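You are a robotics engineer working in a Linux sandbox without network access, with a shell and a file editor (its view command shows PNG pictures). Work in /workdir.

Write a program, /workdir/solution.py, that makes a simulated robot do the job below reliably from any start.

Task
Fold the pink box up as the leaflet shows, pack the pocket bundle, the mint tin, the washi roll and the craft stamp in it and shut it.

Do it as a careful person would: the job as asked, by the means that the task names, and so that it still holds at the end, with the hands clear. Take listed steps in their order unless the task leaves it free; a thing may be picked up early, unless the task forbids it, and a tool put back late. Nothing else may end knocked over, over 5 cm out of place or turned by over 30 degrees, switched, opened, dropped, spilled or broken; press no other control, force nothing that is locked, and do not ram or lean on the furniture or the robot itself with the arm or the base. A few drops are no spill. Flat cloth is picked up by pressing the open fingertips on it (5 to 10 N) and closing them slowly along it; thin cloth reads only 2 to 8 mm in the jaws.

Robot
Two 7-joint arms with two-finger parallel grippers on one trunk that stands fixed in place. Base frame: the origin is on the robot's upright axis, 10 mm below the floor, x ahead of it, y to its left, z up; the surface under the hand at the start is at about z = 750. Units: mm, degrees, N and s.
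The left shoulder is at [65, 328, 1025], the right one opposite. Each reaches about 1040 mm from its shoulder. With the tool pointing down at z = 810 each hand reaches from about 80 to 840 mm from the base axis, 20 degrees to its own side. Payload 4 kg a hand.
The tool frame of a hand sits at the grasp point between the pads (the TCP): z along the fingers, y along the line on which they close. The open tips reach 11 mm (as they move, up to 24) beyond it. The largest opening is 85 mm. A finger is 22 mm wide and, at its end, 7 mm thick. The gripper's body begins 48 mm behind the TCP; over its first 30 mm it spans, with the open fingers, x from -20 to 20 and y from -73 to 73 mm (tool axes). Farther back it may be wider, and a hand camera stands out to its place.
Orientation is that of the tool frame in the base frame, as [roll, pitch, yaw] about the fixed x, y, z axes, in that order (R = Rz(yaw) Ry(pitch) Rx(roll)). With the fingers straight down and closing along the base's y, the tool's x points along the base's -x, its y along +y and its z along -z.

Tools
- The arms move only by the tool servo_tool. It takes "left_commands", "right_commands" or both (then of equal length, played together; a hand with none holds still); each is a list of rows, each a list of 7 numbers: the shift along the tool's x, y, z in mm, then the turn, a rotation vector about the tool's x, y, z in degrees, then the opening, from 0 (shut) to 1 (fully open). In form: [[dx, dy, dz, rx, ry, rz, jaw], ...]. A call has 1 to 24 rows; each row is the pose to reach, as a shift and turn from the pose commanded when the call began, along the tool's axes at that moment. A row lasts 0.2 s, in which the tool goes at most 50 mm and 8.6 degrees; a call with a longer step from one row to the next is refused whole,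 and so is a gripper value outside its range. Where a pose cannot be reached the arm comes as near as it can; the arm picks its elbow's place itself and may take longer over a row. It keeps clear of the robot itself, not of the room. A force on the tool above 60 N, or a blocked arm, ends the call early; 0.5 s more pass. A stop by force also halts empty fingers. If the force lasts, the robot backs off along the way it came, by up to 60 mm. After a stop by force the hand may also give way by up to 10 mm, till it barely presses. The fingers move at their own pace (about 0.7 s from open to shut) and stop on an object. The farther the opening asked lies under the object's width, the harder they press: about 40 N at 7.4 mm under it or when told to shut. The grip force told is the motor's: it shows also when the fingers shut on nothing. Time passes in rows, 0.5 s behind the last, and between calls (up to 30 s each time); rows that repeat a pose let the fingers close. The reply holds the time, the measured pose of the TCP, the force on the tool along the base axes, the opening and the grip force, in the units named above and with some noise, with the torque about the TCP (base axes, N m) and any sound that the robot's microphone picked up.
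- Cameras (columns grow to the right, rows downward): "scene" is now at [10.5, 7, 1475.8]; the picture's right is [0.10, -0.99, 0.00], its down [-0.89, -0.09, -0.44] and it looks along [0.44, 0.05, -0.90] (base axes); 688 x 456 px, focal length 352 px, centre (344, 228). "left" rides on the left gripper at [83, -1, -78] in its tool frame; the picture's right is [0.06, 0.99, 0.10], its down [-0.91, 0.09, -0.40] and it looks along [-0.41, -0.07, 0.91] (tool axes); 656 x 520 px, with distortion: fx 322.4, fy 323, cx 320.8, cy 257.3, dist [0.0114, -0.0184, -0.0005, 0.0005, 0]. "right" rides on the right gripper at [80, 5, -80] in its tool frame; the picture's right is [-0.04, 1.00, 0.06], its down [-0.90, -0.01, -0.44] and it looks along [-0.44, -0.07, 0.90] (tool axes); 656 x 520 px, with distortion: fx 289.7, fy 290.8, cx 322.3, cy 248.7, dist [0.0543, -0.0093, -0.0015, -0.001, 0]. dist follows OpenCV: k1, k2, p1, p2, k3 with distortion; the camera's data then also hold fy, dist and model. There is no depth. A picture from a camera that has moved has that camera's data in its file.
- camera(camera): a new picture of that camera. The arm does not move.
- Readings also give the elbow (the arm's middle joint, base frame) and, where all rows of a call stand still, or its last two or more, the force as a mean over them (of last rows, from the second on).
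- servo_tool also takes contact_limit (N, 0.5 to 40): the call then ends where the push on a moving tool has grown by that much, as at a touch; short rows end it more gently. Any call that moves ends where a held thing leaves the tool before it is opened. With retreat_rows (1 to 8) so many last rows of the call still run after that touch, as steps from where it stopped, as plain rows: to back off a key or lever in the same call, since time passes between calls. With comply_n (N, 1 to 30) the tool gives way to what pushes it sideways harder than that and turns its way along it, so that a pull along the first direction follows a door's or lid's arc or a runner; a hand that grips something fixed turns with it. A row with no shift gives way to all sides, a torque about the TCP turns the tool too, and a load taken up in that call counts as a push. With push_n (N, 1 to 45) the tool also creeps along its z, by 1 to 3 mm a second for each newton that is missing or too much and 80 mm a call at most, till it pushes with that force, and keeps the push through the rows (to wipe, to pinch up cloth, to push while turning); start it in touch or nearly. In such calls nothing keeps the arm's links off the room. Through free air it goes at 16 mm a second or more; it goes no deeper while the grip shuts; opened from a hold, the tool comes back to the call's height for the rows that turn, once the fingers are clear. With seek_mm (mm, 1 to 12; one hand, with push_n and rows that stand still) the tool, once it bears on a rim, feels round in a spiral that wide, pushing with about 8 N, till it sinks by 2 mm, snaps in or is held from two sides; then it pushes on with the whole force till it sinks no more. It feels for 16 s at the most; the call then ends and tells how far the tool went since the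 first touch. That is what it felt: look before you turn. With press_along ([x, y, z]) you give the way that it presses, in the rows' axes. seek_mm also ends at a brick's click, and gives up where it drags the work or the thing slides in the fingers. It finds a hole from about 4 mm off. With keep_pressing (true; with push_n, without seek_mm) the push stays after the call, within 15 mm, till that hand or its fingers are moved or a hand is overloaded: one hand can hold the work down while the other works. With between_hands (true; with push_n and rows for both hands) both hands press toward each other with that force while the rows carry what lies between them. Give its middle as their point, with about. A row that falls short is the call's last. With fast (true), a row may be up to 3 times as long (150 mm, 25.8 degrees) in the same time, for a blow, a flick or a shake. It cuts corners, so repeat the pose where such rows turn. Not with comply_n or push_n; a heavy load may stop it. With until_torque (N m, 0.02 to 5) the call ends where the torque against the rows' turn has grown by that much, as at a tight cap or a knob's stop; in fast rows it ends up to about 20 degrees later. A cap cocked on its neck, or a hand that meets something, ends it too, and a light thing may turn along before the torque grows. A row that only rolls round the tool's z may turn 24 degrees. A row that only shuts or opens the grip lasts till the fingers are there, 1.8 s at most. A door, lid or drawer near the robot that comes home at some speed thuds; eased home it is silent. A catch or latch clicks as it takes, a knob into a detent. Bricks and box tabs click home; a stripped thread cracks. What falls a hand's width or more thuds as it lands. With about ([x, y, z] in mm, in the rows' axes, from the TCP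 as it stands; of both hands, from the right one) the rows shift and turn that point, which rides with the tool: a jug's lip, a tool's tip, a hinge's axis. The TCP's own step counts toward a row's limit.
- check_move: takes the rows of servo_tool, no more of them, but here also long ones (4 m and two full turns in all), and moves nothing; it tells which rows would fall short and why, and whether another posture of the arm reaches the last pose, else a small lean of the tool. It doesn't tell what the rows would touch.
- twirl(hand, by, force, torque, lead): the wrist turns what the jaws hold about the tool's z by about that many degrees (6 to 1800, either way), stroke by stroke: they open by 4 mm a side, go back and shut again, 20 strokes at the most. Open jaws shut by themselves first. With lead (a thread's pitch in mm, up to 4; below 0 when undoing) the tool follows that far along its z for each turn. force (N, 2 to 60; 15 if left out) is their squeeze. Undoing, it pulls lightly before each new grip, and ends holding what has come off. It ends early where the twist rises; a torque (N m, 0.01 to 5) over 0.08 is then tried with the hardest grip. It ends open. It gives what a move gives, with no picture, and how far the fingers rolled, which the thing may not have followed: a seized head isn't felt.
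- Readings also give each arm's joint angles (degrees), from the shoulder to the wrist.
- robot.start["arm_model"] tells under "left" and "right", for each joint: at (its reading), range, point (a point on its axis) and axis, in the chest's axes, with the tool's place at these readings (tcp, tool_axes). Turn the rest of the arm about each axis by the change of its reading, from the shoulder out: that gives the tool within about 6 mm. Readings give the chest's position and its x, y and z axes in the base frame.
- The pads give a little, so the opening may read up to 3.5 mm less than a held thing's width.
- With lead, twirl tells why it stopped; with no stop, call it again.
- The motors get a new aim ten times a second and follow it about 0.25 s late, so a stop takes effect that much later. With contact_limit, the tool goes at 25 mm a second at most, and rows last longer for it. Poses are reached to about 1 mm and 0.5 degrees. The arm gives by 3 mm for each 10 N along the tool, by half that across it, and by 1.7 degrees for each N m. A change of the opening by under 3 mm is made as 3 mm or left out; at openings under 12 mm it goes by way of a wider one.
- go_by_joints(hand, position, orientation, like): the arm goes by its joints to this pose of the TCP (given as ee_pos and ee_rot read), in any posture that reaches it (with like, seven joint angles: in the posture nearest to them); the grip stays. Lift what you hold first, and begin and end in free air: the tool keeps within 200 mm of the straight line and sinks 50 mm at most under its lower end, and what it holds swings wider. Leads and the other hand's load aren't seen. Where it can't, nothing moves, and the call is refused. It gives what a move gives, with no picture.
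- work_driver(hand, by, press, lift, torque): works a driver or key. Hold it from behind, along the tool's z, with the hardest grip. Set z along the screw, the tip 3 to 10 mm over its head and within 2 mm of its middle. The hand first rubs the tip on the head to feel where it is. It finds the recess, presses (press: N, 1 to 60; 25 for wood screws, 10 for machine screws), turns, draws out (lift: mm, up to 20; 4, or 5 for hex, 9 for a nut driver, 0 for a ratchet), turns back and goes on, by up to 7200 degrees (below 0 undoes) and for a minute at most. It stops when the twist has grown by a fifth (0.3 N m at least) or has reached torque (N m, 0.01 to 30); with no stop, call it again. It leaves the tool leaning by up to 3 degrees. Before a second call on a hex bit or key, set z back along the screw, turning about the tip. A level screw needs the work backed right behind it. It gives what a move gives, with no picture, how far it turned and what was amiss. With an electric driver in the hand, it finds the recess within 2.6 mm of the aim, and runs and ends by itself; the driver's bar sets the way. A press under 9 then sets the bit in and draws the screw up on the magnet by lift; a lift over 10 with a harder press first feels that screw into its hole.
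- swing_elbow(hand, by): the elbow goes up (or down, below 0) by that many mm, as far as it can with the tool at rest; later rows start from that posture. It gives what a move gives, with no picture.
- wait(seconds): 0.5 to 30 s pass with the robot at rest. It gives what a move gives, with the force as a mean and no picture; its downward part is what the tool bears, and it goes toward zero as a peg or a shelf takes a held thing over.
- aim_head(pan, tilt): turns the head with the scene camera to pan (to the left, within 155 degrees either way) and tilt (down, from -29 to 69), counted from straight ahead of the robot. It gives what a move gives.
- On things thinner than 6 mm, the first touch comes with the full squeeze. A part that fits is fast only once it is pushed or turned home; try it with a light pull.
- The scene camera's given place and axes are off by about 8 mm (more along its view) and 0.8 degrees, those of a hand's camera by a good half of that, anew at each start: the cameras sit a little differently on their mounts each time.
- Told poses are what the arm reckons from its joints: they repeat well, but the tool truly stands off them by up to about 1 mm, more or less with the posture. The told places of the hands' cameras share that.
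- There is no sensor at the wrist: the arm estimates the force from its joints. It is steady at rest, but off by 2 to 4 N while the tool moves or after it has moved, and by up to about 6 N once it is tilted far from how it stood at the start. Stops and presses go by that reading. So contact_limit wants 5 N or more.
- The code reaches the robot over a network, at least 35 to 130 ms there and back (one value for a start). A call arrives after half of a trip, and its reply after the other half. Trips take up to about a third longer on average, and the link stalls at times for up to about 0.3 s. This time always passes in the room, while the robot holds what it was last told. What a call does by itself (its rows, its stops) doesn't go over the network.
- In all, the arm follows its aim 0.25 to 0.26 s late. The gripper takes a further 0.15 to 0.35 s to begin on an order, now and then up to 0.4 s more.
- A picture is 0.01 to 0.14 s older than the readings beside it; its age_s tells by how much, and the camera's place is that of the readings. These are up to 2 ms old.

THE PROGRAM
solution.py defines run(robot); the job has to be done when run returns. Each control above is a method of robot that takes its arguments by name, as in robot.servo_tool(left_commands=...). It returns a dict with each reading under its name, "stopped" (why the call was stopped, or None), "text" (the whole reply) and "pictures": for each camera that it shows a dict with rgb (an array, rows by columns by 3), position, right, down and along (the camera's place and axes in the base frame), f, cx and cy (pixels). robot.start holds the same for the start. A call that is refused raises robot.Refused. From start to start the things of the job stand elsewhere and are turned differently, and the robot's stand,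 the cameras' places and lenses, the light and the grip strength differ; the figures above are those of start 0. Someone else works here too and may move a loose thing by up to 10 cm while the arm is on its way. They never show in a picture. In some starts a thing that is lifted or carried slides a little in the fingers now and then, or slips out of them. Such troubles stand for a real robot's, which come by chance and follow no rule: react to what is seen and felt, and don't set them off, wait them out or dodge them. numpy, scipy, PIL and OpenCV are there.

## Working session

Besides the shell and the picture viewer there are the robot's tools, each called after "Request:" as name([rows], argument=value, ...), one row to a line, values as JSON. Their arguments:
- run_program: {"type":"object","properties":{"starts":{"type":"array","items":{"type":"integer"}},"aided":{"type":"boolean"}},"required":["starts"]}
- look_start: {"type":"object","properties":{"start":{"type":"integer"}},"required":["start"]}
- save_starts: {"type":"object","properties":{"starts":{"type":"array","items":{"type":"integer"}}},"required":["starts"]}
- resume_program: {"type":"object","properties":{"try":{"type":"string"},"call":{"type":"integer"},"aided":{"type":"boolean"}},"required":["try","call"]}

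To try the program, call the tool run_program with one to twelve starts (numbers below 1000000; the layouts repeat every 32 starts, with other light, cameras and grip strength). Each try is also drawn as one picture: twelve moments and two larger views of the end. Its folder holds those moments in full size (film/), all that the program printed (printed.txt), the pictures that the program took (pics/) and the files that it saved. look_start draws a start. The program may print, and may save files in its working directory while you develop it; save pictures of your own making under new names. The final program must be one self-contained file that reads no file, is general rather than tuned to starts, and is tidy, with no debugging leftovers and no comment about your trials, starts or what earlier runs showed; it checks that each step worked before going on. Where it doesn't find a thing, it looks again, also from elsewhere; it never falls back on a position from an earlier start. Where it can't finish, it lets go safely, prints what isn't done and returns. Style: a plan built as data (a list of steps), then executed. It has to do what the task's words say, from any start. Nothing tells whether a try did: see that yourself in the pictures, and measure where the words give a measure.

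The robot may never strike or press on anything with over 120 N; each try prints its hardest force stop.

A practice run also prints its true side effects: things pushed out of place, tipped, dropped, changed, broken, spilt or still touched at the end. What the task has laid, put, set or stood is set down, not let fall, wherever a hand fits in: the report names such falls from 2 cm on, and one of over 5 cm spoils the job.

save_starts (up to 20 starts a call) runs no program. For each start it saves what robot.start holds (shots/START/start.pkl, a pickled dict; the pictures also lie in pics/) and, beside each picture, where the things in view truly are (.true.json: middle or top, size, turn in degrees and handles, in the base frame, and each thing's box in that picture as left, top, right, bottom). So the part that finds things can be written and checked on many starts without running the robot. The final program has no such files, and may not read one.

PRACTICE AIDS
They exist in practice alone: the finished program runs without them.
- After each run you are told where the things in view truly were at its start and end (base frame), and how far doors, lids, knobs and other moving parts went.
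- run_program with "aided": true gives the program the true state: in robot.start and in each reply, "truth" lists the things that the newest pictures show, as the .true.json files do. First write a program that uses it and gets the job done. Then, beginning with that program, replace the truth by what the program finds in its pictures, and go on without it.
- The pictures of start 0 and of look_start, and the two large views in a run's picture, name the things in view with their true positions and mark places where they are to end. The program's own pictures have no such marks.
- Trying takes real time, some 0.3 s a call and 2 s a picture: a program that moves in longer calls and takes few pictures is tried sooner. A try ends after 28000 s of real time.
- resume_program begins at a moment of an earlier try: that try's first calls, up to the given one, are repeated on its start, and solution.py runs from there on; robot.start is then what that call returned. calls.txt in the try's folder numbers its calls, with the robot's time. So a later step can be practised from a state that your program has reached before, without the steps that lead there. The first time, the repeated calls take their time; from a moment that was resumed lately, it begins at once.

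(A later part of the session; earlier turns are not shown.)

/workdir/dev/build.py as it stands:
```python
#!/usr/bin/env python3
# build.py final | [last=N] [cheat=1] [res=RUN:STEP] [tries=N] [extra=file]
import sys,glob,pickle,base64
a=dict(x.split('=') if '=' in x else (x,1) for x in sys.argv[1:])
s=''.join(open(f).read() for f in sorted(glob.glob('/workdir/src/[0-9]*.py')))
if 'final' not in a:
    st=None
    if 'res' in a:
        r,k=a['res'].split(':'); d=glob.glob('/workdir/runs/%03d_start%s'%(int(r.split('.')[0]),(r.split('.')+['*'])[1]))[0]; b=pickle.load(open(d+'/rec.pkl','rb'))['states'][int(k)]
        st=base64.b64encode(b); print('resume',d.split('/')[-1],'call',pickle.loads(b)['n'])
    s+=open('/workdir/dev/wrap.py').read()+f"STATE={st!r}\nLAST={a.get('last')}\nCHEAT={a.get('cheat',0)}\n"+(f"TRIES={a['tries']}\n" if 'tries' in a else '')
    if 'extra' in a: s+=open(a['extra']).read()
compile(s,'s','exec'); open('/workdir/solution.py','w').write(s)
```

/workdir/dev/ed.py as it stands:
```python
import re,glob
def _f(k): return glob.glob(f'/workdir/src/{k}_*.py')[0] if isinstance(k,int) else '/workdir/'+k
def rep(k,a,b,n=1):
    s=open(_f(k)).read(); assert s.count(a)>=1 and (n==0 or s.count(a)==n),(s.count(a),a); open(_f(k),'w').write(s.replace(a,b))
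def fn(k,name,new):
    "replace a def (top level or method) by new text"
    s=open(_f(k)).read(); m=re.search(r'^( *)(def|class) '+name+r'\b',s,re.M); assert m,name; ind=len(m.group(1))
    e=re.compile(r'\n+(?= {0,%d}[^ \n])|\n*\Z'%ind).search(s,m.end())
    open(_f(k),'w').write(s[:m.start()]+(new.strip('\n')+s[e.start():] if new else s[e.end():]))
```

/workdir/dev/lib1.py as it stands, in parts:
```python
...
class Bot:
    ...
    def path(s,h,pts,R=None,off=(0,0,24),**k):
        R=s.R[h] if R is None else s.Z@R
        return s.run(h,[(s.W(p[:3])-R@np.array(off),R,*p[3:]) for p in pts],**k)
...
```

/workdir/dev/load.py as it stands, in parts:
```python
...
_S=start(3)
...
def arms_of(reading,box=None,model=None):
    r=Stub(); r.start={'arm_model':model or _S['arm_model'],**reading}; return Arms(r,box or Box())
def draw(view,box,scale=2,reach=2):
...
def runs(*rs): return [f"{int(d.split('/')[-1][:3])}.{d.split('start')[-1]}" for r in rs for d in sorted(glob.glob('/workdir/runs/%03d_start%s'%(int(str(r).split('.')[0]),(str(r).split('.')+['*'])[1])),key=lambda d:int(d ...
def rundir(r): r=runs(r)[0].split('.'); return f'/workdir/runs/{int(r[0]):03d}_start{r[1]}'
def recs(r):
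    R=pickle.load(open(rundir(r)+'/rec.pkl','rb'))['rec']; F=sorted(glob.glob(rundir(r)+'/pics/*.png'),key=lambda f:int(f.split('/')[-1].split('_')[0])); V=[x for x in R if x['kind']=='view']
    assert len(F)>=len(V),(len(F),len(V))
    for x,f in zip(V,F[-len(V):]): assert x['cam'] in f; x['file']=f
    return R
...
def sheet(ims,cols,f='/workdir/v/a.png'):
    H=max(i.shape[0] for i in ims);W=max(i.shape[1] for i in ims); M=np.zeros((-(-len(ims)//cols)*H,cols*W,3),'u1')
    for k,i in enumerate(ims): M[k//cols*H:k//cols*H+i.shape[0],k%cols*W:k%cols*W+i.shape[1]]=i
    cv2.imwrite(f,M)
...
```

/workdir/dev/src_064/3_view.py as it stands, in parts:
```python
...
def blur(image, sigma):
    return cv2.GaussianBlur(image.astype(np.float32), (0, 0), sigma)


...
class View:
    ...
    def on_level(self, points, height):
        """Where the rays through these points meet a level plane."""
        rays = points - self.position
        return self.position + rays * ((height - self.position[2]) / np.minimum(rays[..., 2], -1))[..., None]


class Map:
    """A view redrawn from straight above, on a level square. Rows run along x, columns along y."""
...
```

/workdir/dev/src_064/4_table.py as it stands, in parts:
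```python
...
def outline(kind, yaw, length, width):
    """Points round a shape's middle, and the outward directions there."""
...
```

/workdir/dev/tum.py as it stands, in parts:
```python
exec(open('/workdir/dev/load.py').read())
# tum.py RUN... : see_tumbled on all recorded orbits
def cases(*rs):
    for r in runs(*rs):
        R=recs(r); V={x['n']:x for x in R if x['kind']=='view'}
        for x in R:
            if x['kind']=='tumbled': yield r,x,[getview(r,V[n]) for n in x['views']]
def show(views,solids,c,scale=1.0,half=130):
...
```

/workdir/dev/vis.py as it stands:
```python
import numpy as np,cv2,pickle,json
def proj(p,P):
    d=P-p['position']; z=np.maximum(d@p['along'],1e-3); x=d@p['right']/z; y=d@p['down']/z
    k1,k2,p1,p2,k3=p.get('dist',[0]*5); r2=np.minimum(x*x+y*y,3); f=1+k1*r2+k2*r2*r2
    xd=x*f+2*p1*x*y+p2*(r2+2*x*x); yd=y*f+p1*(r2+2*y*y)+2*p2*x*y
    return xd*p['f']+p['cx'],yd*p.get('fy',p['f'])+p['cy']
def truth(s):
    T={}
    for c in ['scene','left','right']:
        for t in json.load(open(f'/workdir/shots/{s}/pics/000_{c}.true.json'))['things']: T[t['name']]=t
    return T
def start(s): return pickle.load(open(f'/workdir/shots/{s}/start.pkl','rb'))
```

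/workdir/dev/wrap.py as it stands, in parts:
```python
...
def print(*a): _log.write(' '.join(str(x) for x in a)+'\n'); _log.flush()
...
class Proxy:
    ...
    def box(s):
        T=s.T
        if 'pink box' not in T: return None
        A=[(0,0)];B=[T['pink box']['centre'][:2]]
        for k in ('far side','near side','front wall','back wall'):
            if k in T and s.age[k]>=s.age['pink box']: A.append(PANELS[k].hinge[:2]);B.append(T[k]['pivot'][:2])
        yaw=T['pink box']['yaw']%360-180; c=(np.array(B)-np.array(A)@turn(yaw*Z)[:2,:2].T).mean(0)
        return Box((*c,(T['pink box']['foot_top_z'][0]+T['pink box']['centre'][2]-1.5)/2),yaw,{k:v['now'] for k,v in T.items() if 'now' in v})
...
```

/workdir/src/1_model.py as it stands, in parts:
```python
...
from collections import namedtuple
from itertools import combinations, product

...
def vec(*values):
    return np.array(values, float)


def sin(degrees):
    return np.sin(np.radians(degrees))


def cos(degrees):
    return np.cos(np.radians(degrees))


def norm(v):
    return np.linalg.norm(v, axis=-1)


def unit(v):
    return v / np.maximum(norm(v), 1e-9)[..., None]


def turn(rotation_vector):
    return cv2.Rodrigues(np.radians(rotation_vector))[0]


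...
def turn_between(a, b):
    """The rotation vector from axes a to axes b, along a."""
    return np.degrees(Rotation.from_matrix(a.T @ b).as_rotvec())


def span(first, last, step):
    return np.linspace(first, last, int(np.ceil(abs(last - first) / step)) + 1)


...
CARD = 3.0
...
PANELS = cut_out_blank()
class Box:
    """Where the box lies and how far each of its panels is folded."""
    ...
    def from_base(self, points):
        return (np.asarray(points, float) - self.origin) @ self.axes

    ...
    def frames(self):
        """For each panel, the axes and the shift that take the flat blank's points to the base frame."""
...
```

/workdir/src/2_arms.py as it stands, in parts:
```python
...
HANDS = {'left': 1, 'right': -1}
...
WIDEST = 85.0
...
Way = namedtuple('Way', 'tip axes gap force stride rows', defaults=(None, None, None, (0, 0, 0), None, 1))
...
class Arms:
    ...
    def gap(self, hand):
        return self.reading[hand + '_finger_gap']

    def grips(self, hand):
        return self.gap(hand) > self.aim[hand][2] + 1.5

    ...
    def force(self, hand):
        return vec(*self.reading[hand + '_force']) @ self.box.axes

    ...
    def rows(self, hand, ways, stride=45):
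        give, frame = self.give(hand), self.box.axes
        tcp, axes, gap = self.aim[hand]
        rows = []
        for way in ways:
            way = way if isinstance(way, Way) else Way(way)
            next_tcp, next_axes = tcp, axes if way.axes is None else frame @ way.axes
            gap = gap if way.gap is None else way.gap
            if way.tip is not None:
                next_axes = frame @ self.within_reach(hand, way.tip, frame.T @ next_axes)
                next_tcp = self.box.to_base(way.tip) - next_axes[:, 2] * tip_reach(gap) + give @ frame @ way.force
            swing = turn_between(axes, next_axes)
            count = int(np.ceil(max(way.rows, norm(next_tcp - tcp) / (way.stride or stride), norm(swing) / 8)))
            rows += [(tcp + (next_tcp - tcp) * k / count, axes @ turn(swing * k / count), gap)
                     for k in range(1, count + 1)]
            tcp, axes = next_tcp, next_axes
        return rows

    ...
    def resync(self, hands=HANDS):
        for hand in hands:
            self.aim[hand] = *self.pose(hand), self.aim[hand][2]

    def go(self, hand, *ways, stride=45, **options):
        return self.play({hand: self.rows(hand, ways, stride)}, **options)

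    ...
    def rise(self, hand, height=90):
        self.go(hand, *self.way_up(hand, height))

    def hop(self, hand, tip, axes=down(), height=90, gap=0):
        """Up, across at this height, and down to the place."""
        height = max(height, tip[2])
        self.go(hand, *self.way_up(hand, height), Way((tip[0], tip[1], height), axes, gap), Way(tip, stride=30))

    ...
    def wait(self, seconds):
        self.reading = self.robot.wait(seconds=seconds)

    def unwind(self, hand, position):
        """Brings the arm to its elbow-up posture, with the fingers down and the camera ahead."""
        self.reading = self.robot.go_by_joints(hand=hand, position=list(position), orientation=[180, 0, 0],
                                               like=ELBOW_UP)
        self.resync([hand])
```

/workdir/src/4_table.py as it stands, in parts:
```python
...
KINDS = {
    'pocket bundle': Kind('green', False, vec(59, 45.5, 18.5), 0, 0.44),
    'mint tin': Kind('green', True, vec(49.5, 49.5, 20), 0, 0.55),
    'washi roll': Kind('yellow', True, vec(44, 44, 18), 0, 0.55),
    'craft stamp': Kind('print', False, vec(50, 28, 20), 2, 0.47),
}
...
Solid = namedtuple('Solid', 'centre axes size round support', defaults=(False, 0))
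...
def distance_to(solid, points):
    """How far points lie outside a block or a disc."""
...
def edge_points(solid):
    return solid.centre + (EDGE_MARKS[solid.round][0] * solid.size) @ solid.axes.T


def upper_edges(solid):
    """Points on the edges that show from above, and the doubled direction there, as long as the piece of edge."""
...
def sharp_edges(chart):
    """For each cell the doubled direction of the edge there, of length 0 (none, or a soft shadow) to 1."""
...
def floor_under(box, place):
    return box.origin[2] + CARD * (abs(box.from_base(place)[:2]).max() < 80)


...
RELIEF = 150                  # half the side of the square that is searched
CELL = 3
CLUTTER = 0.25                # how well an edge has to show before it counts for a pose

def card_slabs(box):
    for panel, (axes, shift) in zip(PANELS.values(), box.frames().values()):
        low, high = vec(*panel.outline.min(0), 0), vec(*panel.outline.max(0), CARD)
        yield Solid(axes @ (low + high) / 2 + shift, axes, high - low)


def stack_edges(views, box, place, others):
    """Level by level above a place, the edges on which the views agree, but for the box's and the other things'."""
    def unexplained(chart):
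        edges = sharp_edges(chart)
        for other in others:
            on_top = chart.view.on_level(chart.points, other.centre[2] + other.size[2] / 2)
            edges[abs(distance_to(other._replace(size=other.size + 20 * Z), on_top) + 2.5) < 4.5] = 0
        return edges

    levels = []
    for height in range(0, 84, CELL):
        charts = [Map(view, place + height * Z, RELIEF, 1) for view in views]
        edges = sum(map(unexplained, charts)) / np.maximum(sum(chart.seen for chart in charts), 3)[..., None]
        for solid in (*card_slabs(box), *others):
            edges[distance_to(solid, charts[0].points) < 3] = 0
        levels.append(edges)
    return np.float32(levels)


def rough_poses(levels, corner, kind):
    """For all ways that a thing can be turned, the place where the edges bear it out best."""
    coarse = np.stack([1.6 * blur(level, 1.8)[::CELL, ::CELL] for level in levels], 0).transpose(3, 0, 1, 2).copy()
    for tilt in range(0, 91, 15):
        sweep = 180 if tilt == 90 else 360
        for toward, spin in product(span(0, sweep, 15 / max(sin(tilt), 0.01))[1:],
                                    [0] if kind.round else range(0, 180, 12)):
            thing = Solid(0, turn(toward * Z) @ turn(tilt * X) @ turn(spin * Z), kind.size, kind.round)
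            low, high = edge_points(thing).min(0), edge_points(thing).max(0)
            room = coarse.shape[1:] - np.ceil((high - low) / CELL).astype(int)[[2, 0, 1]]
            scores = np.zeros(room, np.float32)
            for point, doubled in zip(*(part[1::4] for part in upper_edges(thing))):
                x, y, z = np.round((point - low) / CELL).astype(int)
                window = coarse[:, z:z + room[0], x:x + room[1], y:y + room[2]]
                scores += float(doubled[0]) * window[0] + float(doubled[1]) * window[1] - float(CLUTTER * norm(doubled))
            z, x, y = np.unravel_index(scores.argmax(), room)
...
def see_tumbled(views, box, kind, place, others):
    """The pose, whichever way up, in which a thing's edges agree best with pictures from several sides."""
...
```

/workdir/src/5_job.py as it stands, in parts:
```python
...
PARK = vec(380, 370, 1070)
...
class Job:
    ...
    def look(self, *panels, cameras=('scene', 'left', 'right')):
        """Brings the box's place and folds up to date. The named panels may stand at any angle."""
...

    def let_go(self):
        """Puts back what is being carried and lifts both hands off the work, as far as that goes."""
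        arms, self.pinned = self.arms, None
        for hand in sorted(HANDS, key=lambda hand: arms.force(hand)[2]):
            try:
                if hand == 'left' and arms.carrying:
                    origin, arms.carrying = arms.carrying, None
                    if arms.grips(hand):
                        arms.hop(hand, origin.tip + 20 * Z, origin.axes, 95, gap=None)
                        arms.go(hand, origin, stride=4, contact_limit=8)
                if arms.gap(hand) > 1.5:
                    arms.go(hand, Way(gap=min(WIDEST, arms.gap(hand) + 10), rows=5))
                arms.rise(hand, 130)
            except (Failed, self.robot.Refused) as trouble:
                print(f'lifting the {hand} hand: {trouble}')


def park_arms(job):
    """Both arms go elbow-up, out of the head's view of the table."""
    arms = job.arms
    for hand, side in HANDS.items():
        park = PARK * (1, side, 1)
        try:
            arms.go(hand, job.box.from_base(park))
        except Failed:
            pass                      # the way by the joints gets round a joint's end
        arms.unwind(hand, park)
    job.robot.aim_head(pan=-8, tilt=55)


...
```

```bash
cd /workdir && dev/L 67 12 12 | cut -c1-130 | grep -v NOTE | head -32
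```

```text
== 12 roll_wall_over #184 t=315 [457,-193,745]1.7 s1.00 e[0.9,0.1,0.1,-0.3] wall top=36/17 inner wall=20/37
    .185 l[42.3,97.7,60.7] F[-2,2,-0] g80.0/0 nbe=90 fbe=91 iw=37 ns=81 fs=81 wt=17 nfe=90 ffe=91 fw=52 box[-0.9,0.1,0.3] bundle[-
    .186 l[42.7,57.4,48.7] F[0,1,7] g44.5/1 iw=73 wt=29 nfe=94 ffe=94 fw=91 
    .187 l[43.2,57.7,43.0] F[0,-0,3] g38.6/1 iw=85 
    .188 l[43.6,57.9,39.7] F[-0,-2,8] g39.4/2 r[-1.0,-45.0,2.9] F[0,-8,44] iw=90 wt=26 
    .189 l[43.5,60.0,36.3] F[1,-3,13] g35.5/3 iw=98 ns=83 fs=83 nfe=92 ffe=92 
    .190 l[43.4,62.6,31.4] F[-3,2,15] g33.1/5 iw=105 wt=32 
    .191 l[43.8,65.8,24.3] F[0,-1,12] g29.6/5 iw=111 ns=86 fs=86 wt=37 
    .192 l[43.6,69.0,19.1] F[2,-2,7] g24.6/3 iw=116 wt=44 
    .193 l[41.8,72.0,12.0] F[0,-3,2] g20.7/5 iw=123 nfe=90 ffe=90 
    .194 l[41.4,74.4,12.2] F[-2,-0,-2] g16.4/12 r[-1.1,-44.7,3.0] F[1,-7,45] wt=52 
    .195 l[42.6,73.7,15.8] F[-3,1,1] g17.2/8 wt=49 
    .196 l[42.9,74.3,15.5] F[1,-2,2] g16.8/5 r[-0.8,-44.6,3.0] F[-0,-7,45] ns=88 fs=88 wt=52 box[0.1,1.1,-0.7]
    .197 l[42.1,73.1,14.2] F[1,-2,4] g12.5/0 iw=119 wt=56 
    .198 r[-0.9,-44.5,3.8] F[0,-1,8] iw=122 
    .199 l[41.8,73.2,13.7] F[-2,0,-0] g10.5/3 r[-52.0,72.9,63.0] F[1,0,3] iw=120 wt=59 box[1.5,0.2,0.3]
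    .200 r[-52.8,71.4,52.6] F[-0,-1,28] iw=100 wt=81 
    .201 r[-52.6,71.4,51.7] F[1,1,42] iw=90 wt=91 
    .202 r[-52.7,71.3,51.4] F[1,-0,45] iw=87 ns=90 fs=90 wt=94 
    .203 r[-52.7,71.3,51.4] F[1,-0,46] 
    .204 
    .205 l[42.1,72.3,15.7] F[-1,-1,-0] g28.1/0 
    .206 r[-39.4,-130.2,109.5] F[1,0,2] 
    .207 l[42.5,73.7,19.1] F[1,0,2] g60.1/0 
    .208 l[-0.2,138.9,111.3] F[1,-1,3] 
  look #211 t=374 [459,-193,745]1.3 s0.99 e[1.1,0.3,0.1,-0.7] front wall=90/89 wall top=83/92 inner wall=95/87
done: roll it over till its tabs catch
== end #211 t=374 [459,-193,745]1.3 s0.98 e[1.1,0.3,0.1,-0.7] floor=0/0 front wall=90/89 wall top=90/92 inner wall=90/87 back wall
```

```bash
cd /workdir && cat > dev/exp_sync.py <<'E'

# dev only: resume at another call than the saved state's
_co=carry_out
def carry_out(job,plan):
    job.arms.wait(0.5); job.arms.resync(); job.pinned=None
    job.arms.aim={h:(*a[:2],job.arms.gap(h) if job.arms.gap(h)>1.5 else 0) for h,a in job.arms.aim.items()}
    job.look(); _co(job,plan)
E
python3 dev/build.py res=66.11:12 last=13 extra=dev/exp_sync.py
```

```text
resume 066_start11 call 183
```

Request:
resume_program(try="066_start11", call=241, aided=true)

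```text
start 11: the program ran to its end; ended at 498 s after 36 calls; force stops 0; side effects: none; picture: runs/068_start11/film.png
truly, at the start (base frame, mm): pink box middle [431.0, -239.0, 747.0], turned -172.0 degrees; pocket bundle middle [390.0, 59.0, 754.0], turned -91.0 degrees; pink box inside top [432.0, -241.0, 748.0], turned -172.0 degrees; mint tin middle [441.0, 190.0, 756.0], turned 0.0 degrees; washi roll middle [372.0, 185.0, 755.0], turned -43.0 degrees; craft stamp middle [466.0, 72.0, 755.0], turned 30.0 degrees; pink box left side middle [536.0, -224.0, 747.0], turned to -0.0 degrees (shut 90.0, open 0.0); pink box left back ear middle [551.0, -324.0, 747.0], turned to 0.0 degrees (shut 90.0, open 0.0); pink box back wall middle [446.0, -340.0, 747.0], turned to -0.0 degrees (shut 90.0, open 0.0); pink box front wall middle [416.0, -139.0, 747.0], turned to -0.0 degrees (shut 90.0, open 0.0); pink box left front ear middle [521.0, -123.0, 747.0], turned to -0.0 degrees (shut 90.0, open 0.0); pink box wall top middle [412.0, -112.0, 747.0], turned to -0.0 degrees (shut 90.0, open 0.0); pink box right side middle [326.0, -255.0, 747.0], turned to -0.0 degrees (shut 90.0, open 0.0); pink box inner wall middle [408.0, -85.0, 747.0], turned to 0.0 degrees (shut 90.0, open 0.0); pink box right back ear middle [341.0, -355.0, 747.0], turned to 0.0 degrees (shut 90.0, open 0.0); pink box lid middle [460.0, -435.0, 747.0], turned to 0.0 degrees (shut 90.0, open 0.0)
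truly, at the end (base frame, mm): pink box middle [460.0, -207.0, 747.0], turned -179.0 degrees; pocket bundle middle [390.0, 59.0, 754.0], turned -91.0 degrees; pink box inside top [460.0, -209.0, 748.0], turned -179.0 degrees; mint tin middle [441.0, 190.0, 756.0], turned 0.0 degrees; washi roll middle [372.0, 185.0, 755.0], turned -43.0 degrees; craft stamp middle [466.0, 72.0, 755.0], turned 30.0 degrees; pink box wall top middle [459.0, -133.0, 796.0], turned to 92.5 degrees (shut 90.0, open 0.0); pink box right back ear middle [407.0, -281.0, 772.0], turned to 89.8 degrees (shut 90.0, open 0.0); pink box front wall middle [459.0, -130.0, 772.0], turned to 89.4 degrees (shut 90.0, open 0.0); pink box inner wall middle [459.0, -137.0, 771.0], turned to 86.7 degrees (shut 90.0, open 0.0); pink box right front ear middle [407.0, -134.0, 772.0], turned to 89.6 degrees (shut 90.0, open 0.0); pink box back wall middle [462.0, -308.0, 747.0], turned to -0.0 degrees (shut 90.0, open 0.0); pink box lid middle [463.0, -404.0, 747.0], turned to -0.0 degrees (shut 90.0, open 0.0); pink box left back ear middle [515.0, -279.0, 772.0], turned to 90.9 degrees (shut 90.0, open 0.0); pink box right lid wing middle [367.0, -408.0, 747.0], turned to 1.0 degrees (shut 90.0, open 0.0); pink box right side middle [379.0, -208.0, 772.0], turned to 89.7 degrees (shut 90.0, open 0.0)
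truly, parts that move: pink box left side turns from 90 (shut) to 0 (open) degrees: -0 at the start, -0 to 90.2 on the way, 89.7 at the end; pink box left back ear turns from 90 (shut) to 0 (open) degrees: 0 at the start, 0 to 91.2 on the way, 90.9 at the end; pink box back wall turns from 90 (shut) to 0 (open) degrees: -0 at the start, -1.7 to 0.8 on the way, -0 at the end; pink box front wall turns from 90 (shut) to 0 (open) degrees: -0 at the start, -0 to 91 on the way, 89.4 at the end; pink box left front ear turns from 90 (shut) to 0 (open) degrees: -0 at the start, -0 to 94 on the way, 89.6 at the end; pink box wall top turns from 90 (shut) to 0 (open) degrees: -0 at the start, -0 to 93.9 on the way, 92.5 at the end; pink box right side turns from 90 (shut) to 0 (open) degrees: -0 at the start, -0 to 90.4 on the way, 89.7 at the end; pink box inner wall turns from 90 (shut) to 0 (open) degrees: 0 at the start, 0 to 123.4 on the way, 86.7 at the end
```

```bash
cd /workdir && ls runs | tail -1; dev/L 68 12 12 | cut -c1-110 | grep -v NOTE | head -32
```

```text
068_start11
== 12 roll_wall_over #188 t=436 [460,-207,745]0.6 s0.92 e[1.4,0.1,0.1,-0.4] wall top=37/17 inner wall=19/60
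    .189 r[0.4,-45.1,83.6] F[-0,-1,2] fs=82 ns=86 
  look #191 t=438 [460,-207,745]0.8 s0.92 e[0.4,0.0,0.1,-0.2] wall top=40/17 inner wall=25/60
    .192 r[-0.2,-44.7,83.4] F[0,-1,1] 
    .193 r[-0.1,-44.3,3.0] F[2,-1,41] 
    .194 l[42.0,98.5,61.1] F[1,0,-0] g80.3/0 
    .195 l[41.6,59.1,45.0] F[-1,-1,4] g42.9/0 iw=88 wt=24 fw=86 ffe=90 nfe=90 
    .196 l[41.2,60.6,36.2] F[-2,-2,2] g39.4/0 iw=98 wt=27 
    .197 l[41.4,62.4,31.8] F[-0,-2,6] g34.7/1 iw=106 fw=89 
    .198 l[41.7,64.5,24.7] F[-1,-2,6] g32.4/2 iw=114 wt=32 fs=86 
    .199 l[41.0,66.5,22.3] F[-2,0,2] g29.2/3 iw=119 
    .200 l[42.2,66.8,20.0] F[-3,2,7] g28.9/4 r[-0.1,-45.2,2.9] F[2,-3,46] 
    .201 l[42.4,68.7,18.6] F[-1,1,8] g25.4/4 iw=123 wt=35 
    .202 l[42.4,70.8,17.4] F[-1,-0,5] g21.1/6 wt=42 
    .203 l[42.8,72.9,16.0] F[0,-3,3] g17.2/4 wt=50 
    .204 l[42.7,73.4,13.9] F[1,-3,2] g9.8/24 iw=121 wt=58 fs=88 ns=88 
    .205 r[-0.2,-45.3,4.1] F[-0,-1,7] wt=55 
    .206 l[42.2,73.6,13.7] F[-1,-1,1] g10.5/4 r[-51.5,73.2,62.5] F[2,-0,2] wt=59 
    .207 r[-52.9,71.9,53.0] F[-1,-1,30] iw=100 wt=80 
    .208 r[-52.9,71.4,52.4] F[-0,-0,5] iw=89 wt=91 box[0.6,0.2,-0.8]
    .209 l[42.9,73.6,11.9] F[1,-3,-0] g10.5/4 r[-52.6,71.7,51.0] F[0,0,44] 
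    .210 r[-52.6,71.7,51.0] F[-1,-1,50] iw=87 wt=94 fs=90 ns=90 
    .211 r[-52.6,71.7,51.0] F[-1,-1,50] 
    .212 
    .213 l[40.9,75.0,14.1] F[-1,-1,-0] g27.7/0 
    .214 r[-39.4,-129.9,108.6] F[2,0,1] 
    .215 l[41.8,74.5,16.2] F[-2,-1,2] g59.7/0 
    .216 l[0.2,140.1,109.7] F[-0,-0,3] 
  look #219 t=498 [461,-207,745]0.5 s0.99 e[1.2,0.1,0.1,-0.5] front wall=90/89 wall top=81/92 inner wall=95/87
done: roll it over till its tabs catch
== end #219 t=498 [461,-207,745]0.5 s0.98 e[1.2,0.1,0.1,-0.5] floor=0/0 front wall=90/89 wall top=90/92 inner 
```

```bash
cd /workdir && cat > /tmp/j.py <<'E'
exec(open('/workdir/dev/load.py').read())
print(_S['arm_model']['left']['range'])
for r in runs(66):
    S=pickle.load(open(rundir(r)+'/rec.pkl','rb'))['states']
    o=[]
    for k in (1,12,19,20,21,22):
        if k in S: o.append(f"{k}:{np.round(pickle.loads(S[k])['reading']['left_joint angles']).astype(int).tolist()}".replace(' ',''))
    print(r,*o)
E
python3 /tmp/j.py; grep -h -B3 -m1 "out of reach" runs/066_start{0,2,4,7,12}/log.txt | cut -c1-210; cat dev/kin.py | head -40
```

```text
[[-175.0, 175.0], [-126.0, 126.0], [-175.0, 175.0], [2.0, 145.0], [-175.0, 175.0], [-117.0, 117.0], [-175.0, 175.0]]
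66.0 1:[-17,2,-10,100,0,78,7] 12:[37,27,0,102,0,51,48] 19:[45,38,20,120,-70,29,-62] 20:[30,0,38,97,-1,82,9] 21:[76,84,123,106,-79,117,-175] 22:[76,84,123,106,-78,117,-176]
66.1 1:[-26,3,-19,99,1,78,6] 12:[7,51,-54,82,42,69,25] 19:[22,52,-12,88,-12,31,-108] 20:[-27,2,-21,96,1,82,6] 21:[37,50,2,62,-2,68,-144] 22:[29,41,-26,86,20,57,-59]
66.2 1:[-19,2,-12,100,1,78,7] 12:[23,42,-33,84,24,61,29] 19:[40,47,4,96,-36,29,-99] 20:[6,1,13,97,0,82,8] 21:[78,79,105,80,-86,103,-176] 22:[92,62,84,89,-62,85,-9]
66.3 1:[-26,3,-20,100,1,78,7] 12:[18,47,-46,82,35,65,21] 19:[35,48,-6,95,-23,26,-109] 20:[-8,2,0,96,0,82,7] 21:[49,48,11,66,-9,67,-147] 22:[45,38,-14,86,11,57,-63]
66.4 1:[-24,3,-17,100,1,78,6] 12:[24,49,-50,78,38,69,10] 19:[43,47,-5,95,-19,24,-122] 20:[-7,2,1,96,0,82,8] 21:[77,84,123,112,110,-118,-175] 22:[66,85,118,96,99,-118,-176]
66.7 1:[-23,3,-16,100,1,78,6] 12:[17,63,-38,40,33,84,58] 19:[15,60,-11,67,-11,49,-96] 20:[-28,2,-22,96,1,82,6] 21:[49,76,99,57,-82,105,-175] 22:[49,77,101,58,-84,106,-175]
66.9 1:[-24,3,-17,100,1,78,6] 12:[4,51,-61,90,47,68,12] 19:[24,46,-14,103,-11,20,-117] 20:[-28,2,-22,95,1,83,6] 21:[44,42,6,78,-4,60,-150] 22:[37,35,-22,95,16,53,-68]
66.10 1:[-26,3,-19,99,1,78,6] 12:[35,42,-23,81,17,61,25] 19:[50,49,9,92,-40,30,-104] 20:[12,1,20,97,0,82,8] 21:[60,51,28,62,-23,72,-149] 22:[61,41,4,79,-2,60,-62]
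66.11 1:[-23,3,-16,100,1,78,6] 12:[11,54,-64,81,49,75,10]
66.12 1:[-27,3,-21,100,1,78,6] 12:[12,56,-67,80,52,77,10] 19:[28,49,-19,92,2,28,-129] 20:[-42,2,-37,95,2,83,5] 21:[82,83,121,104,106,-118,-175] 22:[66,83,121,106,107,-117,-176]
3D #357 bundle s52 [23,52,30] tilt86/90 e[-1,-1,3] 16s
TRUE pocket bundle [24,52,27] yaw 1 tilt 90
  grip cost 60 w63 gap72 pitch0 fits0 [23,52,30] y [-0.99,-0.04,-0.11]
  #358 NOTE left hand out of reach, approached as far as the arm can: row 15 (row 15: joint 6, 7 at its end (1 is at the shoulder); short by 2.0 mm and 8.0 degrees)
--
3D #360 bundle s91 [26,28,13] tilt0/0 e[-0,0,1] 17s
TRUE pocket bundle [26,28,12] yaw -177 tilt 0
  grip cost 77 w62 gap71 pitch0 fits0 [26,28,13] y [-0.98,-0.03,-0.17]
  #361 NOTE left hand out of reach, approached as far as the arm can: row 12 (row 12: joint 7 at its end (1 is at the shoulder); short by 2.0 mm and 9.0 degrees)
--
  thing #390 at [-20,267] stamp 0.70[-0,-0]
    .391 l[-20.0,267.1,113.2] F[-0,-0,-1] 
    .393 l[-20.0,267.0,113.2] F[-0,-2,-1] 
  #395 NOTE left hand out of reach, approached as far as the arm can: row 14 (row 14: joint 6, 7 at its end (1 is at the shoulder); short by 1.0 mm and 7.0 degrees)
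--
3D #362 bundle s57 [-10,103,24] tilt57/55 e[0,0,-0] 16s
TRUE pocket bundle [-10,103,24] yaw -173 tilt 55
  grip cost 33 w58 gap74 pitch0 fits0 [-10,103,21] y [-0.99,-0.11,0.00]
  #363 NOTE left hand out of reach, approached as far as the arm can: row 13 (row 13: joint 7 at its end (1 is at the shoulder); short by 1.0 mm and 3.0 degrees)
--
  thing #375 at [-81,158]
    .376 l[-82.2,157.5,115.7] F[1,0,0] 
    .378 l[-82.7,156.8,115.3] F[2,-0,-1] 
  #380 NOTE left hand out of reach, approached as far as the arm can: row 13 (row 13: joint 6, 7 at its end (1 is at the shoulder); short by 2.0 mm and 8.0 degrees)
import pickle,numpy as np
from scipy.spatial.transform import Rotation as Rot
d=pickle.load(open('/workdir/shots/3/start.pkl','rb'))
M=d['arm_model']; CH=np.array(d['chest position'])
def fk(h,q):
    m=M[h]; R=np.eye(3); t=np.zeros(3); pts=[];axs=[]
    for i in range(7):
        p=np.array(m['point'][i]); a=np.array(m['axis'][i]); a/=np.linalg.norm(a)
        pts.append(R@p+t+CH); axs.append(R@a)
        r=Rot.from_rotvec(a*np.radians(q[i]-m['at'][i])).as_matrix()
        t=t+R@(p-r@p); R=R@r
    return R@np.array(m['tcp'])+t+CH, R@np.array(m['tool_axes']).T, np.array(pts), np.array(axs)
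if __name__=='__main__':
    np.set_printoptions(precision=2,suppress=True)
    for h in ('left','right'): print(*fk(h,np.zeros(7)),sep='\n')
    print(fk('left',[6.1, 90.5, -96.1, 86.4, 91.8, 71.8, 175.3])[:2])
```

```bash
cd /workdir && cat > /tmp/e5.py <<'E'
import sys; sys.path.insert(0,'/workdir/dev')
from ed import *
rep(2,'''            swing = turn_between(axes, next_axes)
''','''            swing = turn_between(axes, next_axes)
            if norm(swing) > 90 and (axes @ turn(swing / 2))[0, 0] < -0.7:
                swing -= 360 * unit(swing)        # the wrist can't take the camera round behind
''')
rep(2,'''    def unwind(self, hand, position):''','''    def wound_up(self, hand):
        """Whether a joint of the wrist is at its end."""
        return any(abs(angle) > end - 5
                   for angle, (_, end) in zip(self.reading[hand + '_joint angles'][4:], self.model[hand]['range'][4:]))

    def unwind(self, hand, position):''')
fn(5,'let_go','''
    def let_go(self):
        """Puts back what is being carried and lifts both hands off the work, as far as that goes."""
        arms, self.pinned = self.arms, None
        for hand in sorted(HANDS, key=lambda hand: arms.force(hand)[2]):
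            with suppress(Failed, self.robot.Refused):
                if hand == 'left' and arms.carrying:
                    origin, arms.carrying = arms.carrying, None
                    if arms.grips(hand):
                        arms.hop(hand, origin.tip + 20 * Z, origin.axes, 95, gap=None)
                        arms.go(hand, origin, stride=4, contact_limit=8)
                if arms.gap(hand) > 1.5:
                    arms.go(hand, Way(gap=min(WIDEST, arms.gap(hand) + 10), rows=5))
                arms.rise(hand, 130)
            with suppress(self.robot.Refused):
                if arms.wound_up(hand):
                    arms.unwind(hand, PARK * (1, HANDS[hand], 1))
''')
rep(5,'''        try:
            arms.go(hand, job.box.from_base(park))
        except Failed:
            pass                      # the way by the joints gets round a joint's end
''','''        with suppress(Failed):        # the way by the joints gets round a joint's end
            arms.go(hand, job.box.from_base(park))
''')
rep(1,"from itertools","from contextlib import suppress\nfrom itertools")
E
grep -q wound_up src/2_arms.py || python3 /tmp/e5.py
cat > /tmp/t.py <<'E'
exec(open('/workdir/dev/tum.py').read())
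ims=[]
for r,x,views in cases('66.2','66.3','66.9'):
    if (r,x['views'][-1]) not in (('66.2',496),('66.3',432),('66.3',518),('66.9',463)): continue
    b=Box(**x['box']); O=[Solid(*o) for o in x['others']]; t=see_tumbled(views,b,KINDS[x['name']],x['place'],O)
    ims+=show(views,[t]+O,t.centre if x['views'][-1]==518 else vec(*x['T'][x['name']]['centre']),1.1,115)
sheet(ims,4)
E
python3 /tmp/t.py
```

```text
(no output)
```

View /workdir/v/a.png

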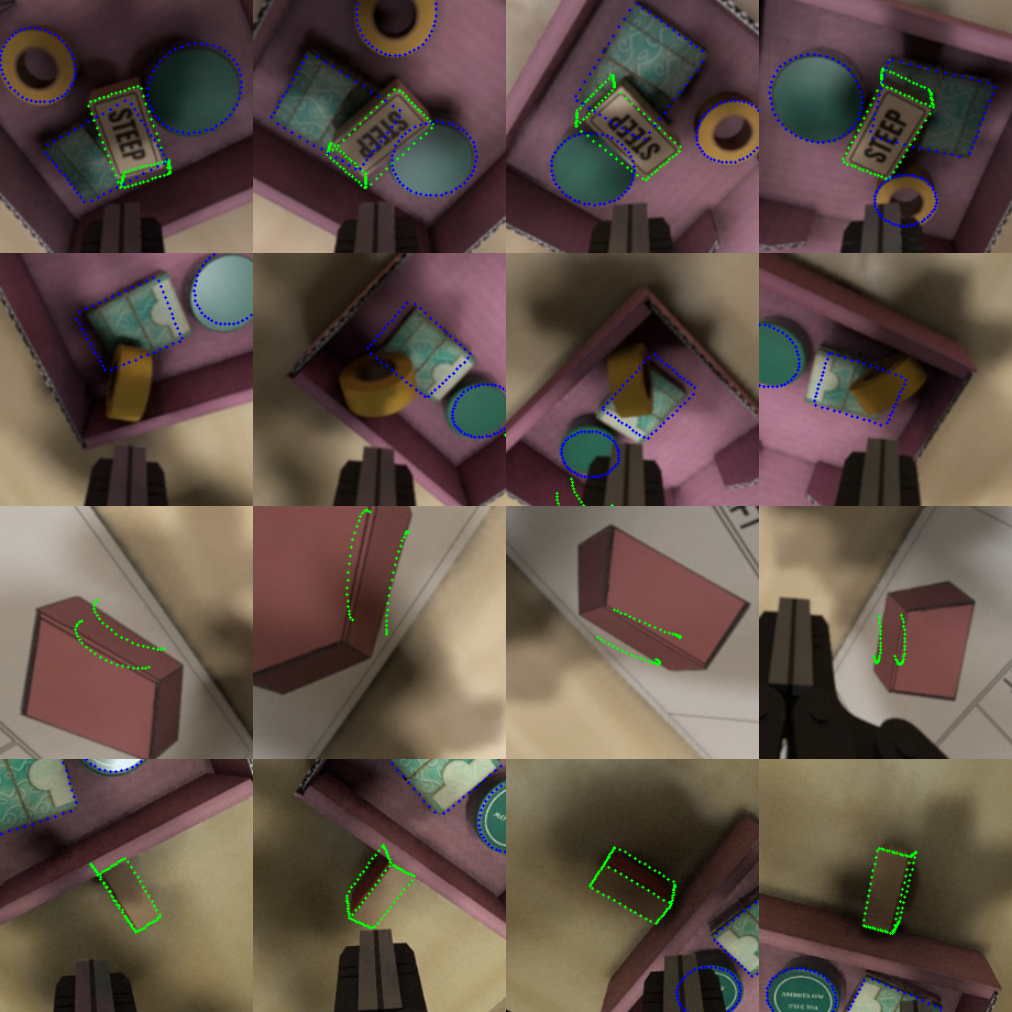

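```bash
cd /workdir && cat > /tmp/e6.py <<'E'
import sys; sys.path.insert(0,'/workdir/dev')
from ed import *
s=open('/workdir/src/4_table.py').read()
i=s.index('def card_slabs(box):')
s=s[:i]+'''def card_slabs(box):
    """The panels as solids, the floor first."""
    slabs = []
    for panel, (axes, shift) in zip(PANELS.values(), box.frames().values()):
        low, high = vec(*panel.outline.min(0), 0), vec(*panel.outline.max(0), CARD)
        slabs.append(Solid(axes @ (low + high) / 2 + shift, axes, high - low))
    return slabs


def stack_edges(views, box, place, others):
    """Level by level above a place: the edges on which the views agree, and the cost of claiming one there.

    Edges of the box and of the other things are left out.
    """
    levels = []
    for height in range(0, 84, CELL):
        edges = count = 0
        for view in views:
            chart = Map(view, place + height * Z, RELIEF, 1)
            telling = chart.seen.copy()
            for other in others:
                on_top = view.on_level(chart.points, other.centre[2] + other.size[2] / 2)
                telling &= abs(distance_to(other._replace(size=other.size + 20 * Z), on_top) + 2.5) > 4.5
            edges, count = edges + sharp_edges(chart) * telling[..., None], count + telling
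        level = np.dstack([edges, -CLUTTER * count]) / np.maximum(count, 3)[..., None]
        for solid in card_slabs(box) + others:
            level[distance_to(solid, chart.points) < 3] = 0, 0, -CLUTTER
        levels.append(level)
    return np.float32(levels)


def edge_weights(solid):
    points, doubled = upper_edges(solid)
    return points, np.float32(np.column_stack([doubled, norm(doubled)]))


def rough_poses(levels, corner, kind):
    """For all ways that a thing can be turned, the place where the edges bear it out best."""
    coarse = np.float32([blur(level, 1.8)[::CELL, ::CELL] * (1.6, 1.6, 1) for level in levels])
    coarse = np.moveaxis(coarse, -1, 0).copy()
    for tilt in range(0, 91, 15):
        sweep = 180 if tilt == 90 else 360
        for toward, spin in product(span(0, sweep, 15 / max(sin(tilt), 0.01))[1:],
                                    [0] if kind.round else range(0, 180, 12)):
            thing = Solid(0, turn(toward * Z) @ turn(tilt * X) @ turn(spin * Z), kind.size, kind.round)
            low, high = edge_points(thing).min(0), edge_points(thing).max(0)
            room = coarse.shape[1:] - np.ceil((high - low) / CELL).astype(int)[[2, 0, 1]]
            scores = np.zeros(room, np.float32)
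            for point, weights in zip(*(part[1::4] for part in edge_weights(thing))):
                x, y, z = np.round((point - low) / CELL).astype(int)
                for weight, layer in zip(weights, coarse):
                    scores += weight * layer[z:z + room[0], x:x + room[1], y:y + room[2]]
            z, x, y = np.unravel_index(scores.argmax(), room)
            yield thing._replace(centre=corner + CELL * vec(x, y, z) - low, support=4 * scores.max())


def refine_pose(levels, corner, thing):
    """Shifts, turns and scales a thing while that brings its edges closer to those seen."""
    def changed(change):
        trial = Solid(thing.centre + change[:3], turn(3 * change[3:6]) @ thing.axes,
                      thing.size * (1 + np.clip(change[6] / 50, -0.08, 0.08)), thing.round)
        points, weights = edge_weights(trial)
        cells = ((points - corner) / (1, 1, CELL)).T[[2, 0, 1]]
        return trial._replace(support=sum(map_coordinates(levels[..., k], cells, order=1) @ weights[:, k]
                                          for k in range(3)))

    change = np.zeros(7)
    for step in np.geomspace(2.5, 0.3, 12):
        for way in step * np.eye(7):
            change = max((change, change + way, change - way), key=lambda trial: changed(trial).support)
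    return changed(change)


def settled(thing, box, others):
    """A thing lies on a face unless it clearly leans on something, and on the floor unless it is well above it."""
    up = max((*thing.axes.T, *-thing.axes.T), key=lambda axis: axis[2])
    propped = any(distance_to(solid, edge_points(thing)).min() < 6 for solid in card_slabs(box)[1:] + others)
    if up[2] > cos(16 if propped else 32):
        thing = thing._replace(axes=Rotation.align_vectors([Z], [up])[0].as_matrix() @ thing.axes)
    above_floor = edge_points(thing)[:, 2].min() - floor_under(box, thing.centre)
    return thing._replace(centre=thing.centre - above_floor * Z) if above_floor < 10 or not propped else thing


def see_tumbled(views, box, kind, place, others):
    """The pose, whichever way up, in which a thing's edges agree best with pictures from several sides."""
    place = vec(*place[:2], box.origin[2])
    levels, corner = stack_edges(views, box, place, others), place - (RELIEF, RELIEF, 0)
    rough = sorted(rough_poses(levels, corner, kind), key=lambda thing: -thing.support)
    best = max((refine_pose(levels, corner, thing) for thing in rough[:60]), key=lambda thing: thing.support)
    return settled(best, box, others)

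'''
open('/workdir/src/4_table.py','w').write(s)
E
python3 /tmp/e6.py; python3 -c "
import scipy; print(scipy.__version__)
from scipy.spatial.transform import Rotation as R
print(R.align_vectors([[0,0,1]],[[0.2,0.1,0.97]])[0].as_rotvec(degrees=True))"
export OMP_NUM_THREADS=1 OPENBLAS_NUM_THREADS=1
(python3 dev/tum.py 66.0 66.1 66.2 66.4 66.7 66.12 > /tmp/o1 &  python3 dev/tum.py 66.3 66.9 66.10 > /tmp/o2; wait); cat /tmp/o1 /tmp/o2 | tr -s ' ' | sed 's/\. /,/g;s/\.\]/]/g'
```

```text
1.16.1
[  5.80536585 -11.6107317    0.        ]
66.0 357 bundle s52 [23,52,27] tilt90/90 [-1,-1,1] d 16 13s
66.1 364 bundle s79 [ 67,137,9] tilt0/180 [ 1,-1,0] d 81 13s
66.1 386 bundle s86 [31,24,12] tiltnan/180 [-0,0,0] d 5 13s
66.1 409 tin s76 [ -1,144,10] tilt0/180 [ 0,0,-1] d 1 10s
66.1 443 roll s72 [ 24,136,9] tilt0/0 [ 0,1,-1] d 0 10s
66.1 477 stamp s69 [ 77,133,10] tilt0/0 [ 2,1,-0] d 0 15s
66.1 508 stamp s68 [-12,137,10] tilt0/0 [-0,-2,0] d 53 15s
66.2 360 bundle s91 [26,28,13] tilt0/0 [-0,0,1] d 1 11s
66.2 375 bundle s90 [26,28,13] tilt0/0 [0,0,1] d 0 11s
66.2 392 tin s92 [115,205,11] tilt0/0 [ 1,1,-0] d 0 10s
66.2 426 tin s72 [-54,6,13] tilt0/180 [ 1,-0,-1] d 1 10s
66.2 462 roll s69 [ -6,118,9] tiltnan/180 [ 1,-1,-1] d 1 10s
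66.2 496 stamp s49 [ 7,15,33] tilt0/0 [2,1,2] d 1 17s
66.2 509 stamp s47 [ 7,15,33] tilt17/0 [2,1,3] d 1 17s
66.2 535 stamp s13 [-197,-61,17] tilt51/0 [-196,-84,-14] d 147 17s
66.2 545 stamp s50 [ 3,14,27] tilt0/0 [-0,-0,-4] d 14 17s
66.2 555 stamp s22 [-185,347,18] tilt55/0 [-203,324,-12] d 280 15s
66.2 565 stamp s14 [ 4,426,14] tilt90/0 [-18,411,-16] d 280 15s
66.2 575 stamp s18 [-22,614,10] tilt0/0 [-52,598,-20] d 480 16s
66.2 585 stamp s27 [127,553,10] tilt0/0 [ 99,544,-20] d 480 16s
66.2 595 stamp s20 [330,33,13] tilt90/0 [326,34,-18] d 208 16s
66.4 376 bundle s59 [12,52,26] tilt90/90 [ 0,-0,1] d 15 11s
66.7 362 bundle s57 [-10,103,24] tilt57/55 [ 0,0,-0] d 30 11s
66.12 361 bundle s46 [-10,41,26] tilt90/90 [-0,1,-1] d 27 12s
66.3 358 bundle s85 [30,19,12] tilt0/0 [ 0,1,-1] d 0 14s
66.3 381 tin s78 [-21,154,9] tiltnan/180 [ 0,-0,-0] d 0 10s
66.3 417 roll s44 [40,48,47] tilt49/42 [1,1,4] d 1 10s
66.3 432 roll s40 [-34,19,13] tilt0/82 [-75,-27,-30] d 2 10s
66.3 458 roll s22 [-195,339,24] tilt90/82 [-232,297,-19] d 234 10s
66.3 468 roll s37 [-38,16,13] tiltnan/82 [-76,-28,-30] d 43 9s
66.3 478 roll s23 [-214,377,23] tilt90/82 [-250,335,-19] d 260 10s
66.3 488 roll s6 [-40,296,20] tilt90/82 [-77,253,-22] d 260 10s
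66.3 498 roll s18 [-210,491,24] tilt90/82 [-246,449,-19] d 460 10s
66.3 508 roll s21 [145,612,24] tilt90/82 [110,568,-19] d 460 10s
66.3 518 roll s34 [302,47,22] tilt90/82 [264,2,-20] d 154 10s
66.3 530 stamp s62 [-63,277,10] tiltnan/0 [ 1,2,-1] d 1 15s
66.3 564 stamp s60 [-35,27,32] tiltnan/0 [-0,1,-1] d 3 15s
66.9 360 bundle s77 [29,16,13] tilt0/0 [ 0,-0,0] d 1 13s
66.9 381 tin s77 [ 5,137,10] tilt0/0 [-1,-1,-1] d 0 9s
66.9 429 roll s56 [52,9,30] tiltnan/0 [0,1,1] d 1 11s
66.9 463 stamp s36 [ 3,109,14] tilt90/90 [ 2,0,-0] d 24 17s
66.10 370 bundle s97 [ 7,18,12] tilt0/180 [ 0,0,-1] d 37 14s
66.10 391 bundle s93 [31,18,12] tiltnan/180 [-0,-1,-1] d 1 14s
66.10 412 tin s65 [-30,184,25] tilt45/39 [0,0,2] d 2 10s
66.10 460 roll s61 [ 7,18,33] tilt0/1 [ 0,-0,1] d 3 10s
66.10 494 stamp s65 [ 27,111,10] tilt0/0 [ 2,-1,0] d 1 16s/workdir/dev/tum.py:20: RuntimeWarning: invalid value encountered in arccos
  print(r,x['views'][-1],x['name'].split()[1],f's{t.support:.0f}',b.from_base(t.centre).round(),f'tilt{np.degrees(np.arccos(abs(t.axes[2,2]))):.0f}/{T and T["tilt"]}',T and (t.centre-T['centre']).round(),'d',T and round(abs(x['place']-T['centre'])[:2].max()),f'{time.time()-t0:.0f}s',flush=True)
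/workdir/dev/tum.py:20: RuntimeWarning: invalid value encountered in arccos
  print(r,x['views'][-1],x['name'].split()[1],f's{t.support:.0f}',b.from_base(t.centre).round(),f'tilt{np.degrees(np.arccos(abs(t.axes[2,2]))):.0f}/{T and T["tilt"]}',T and (t.centre-T['centre']).round(),'d',T and round(abs(x['place']-T['centre'])[:2].max()),f'{time.time()-t0:.0f}s',flush=True)
```

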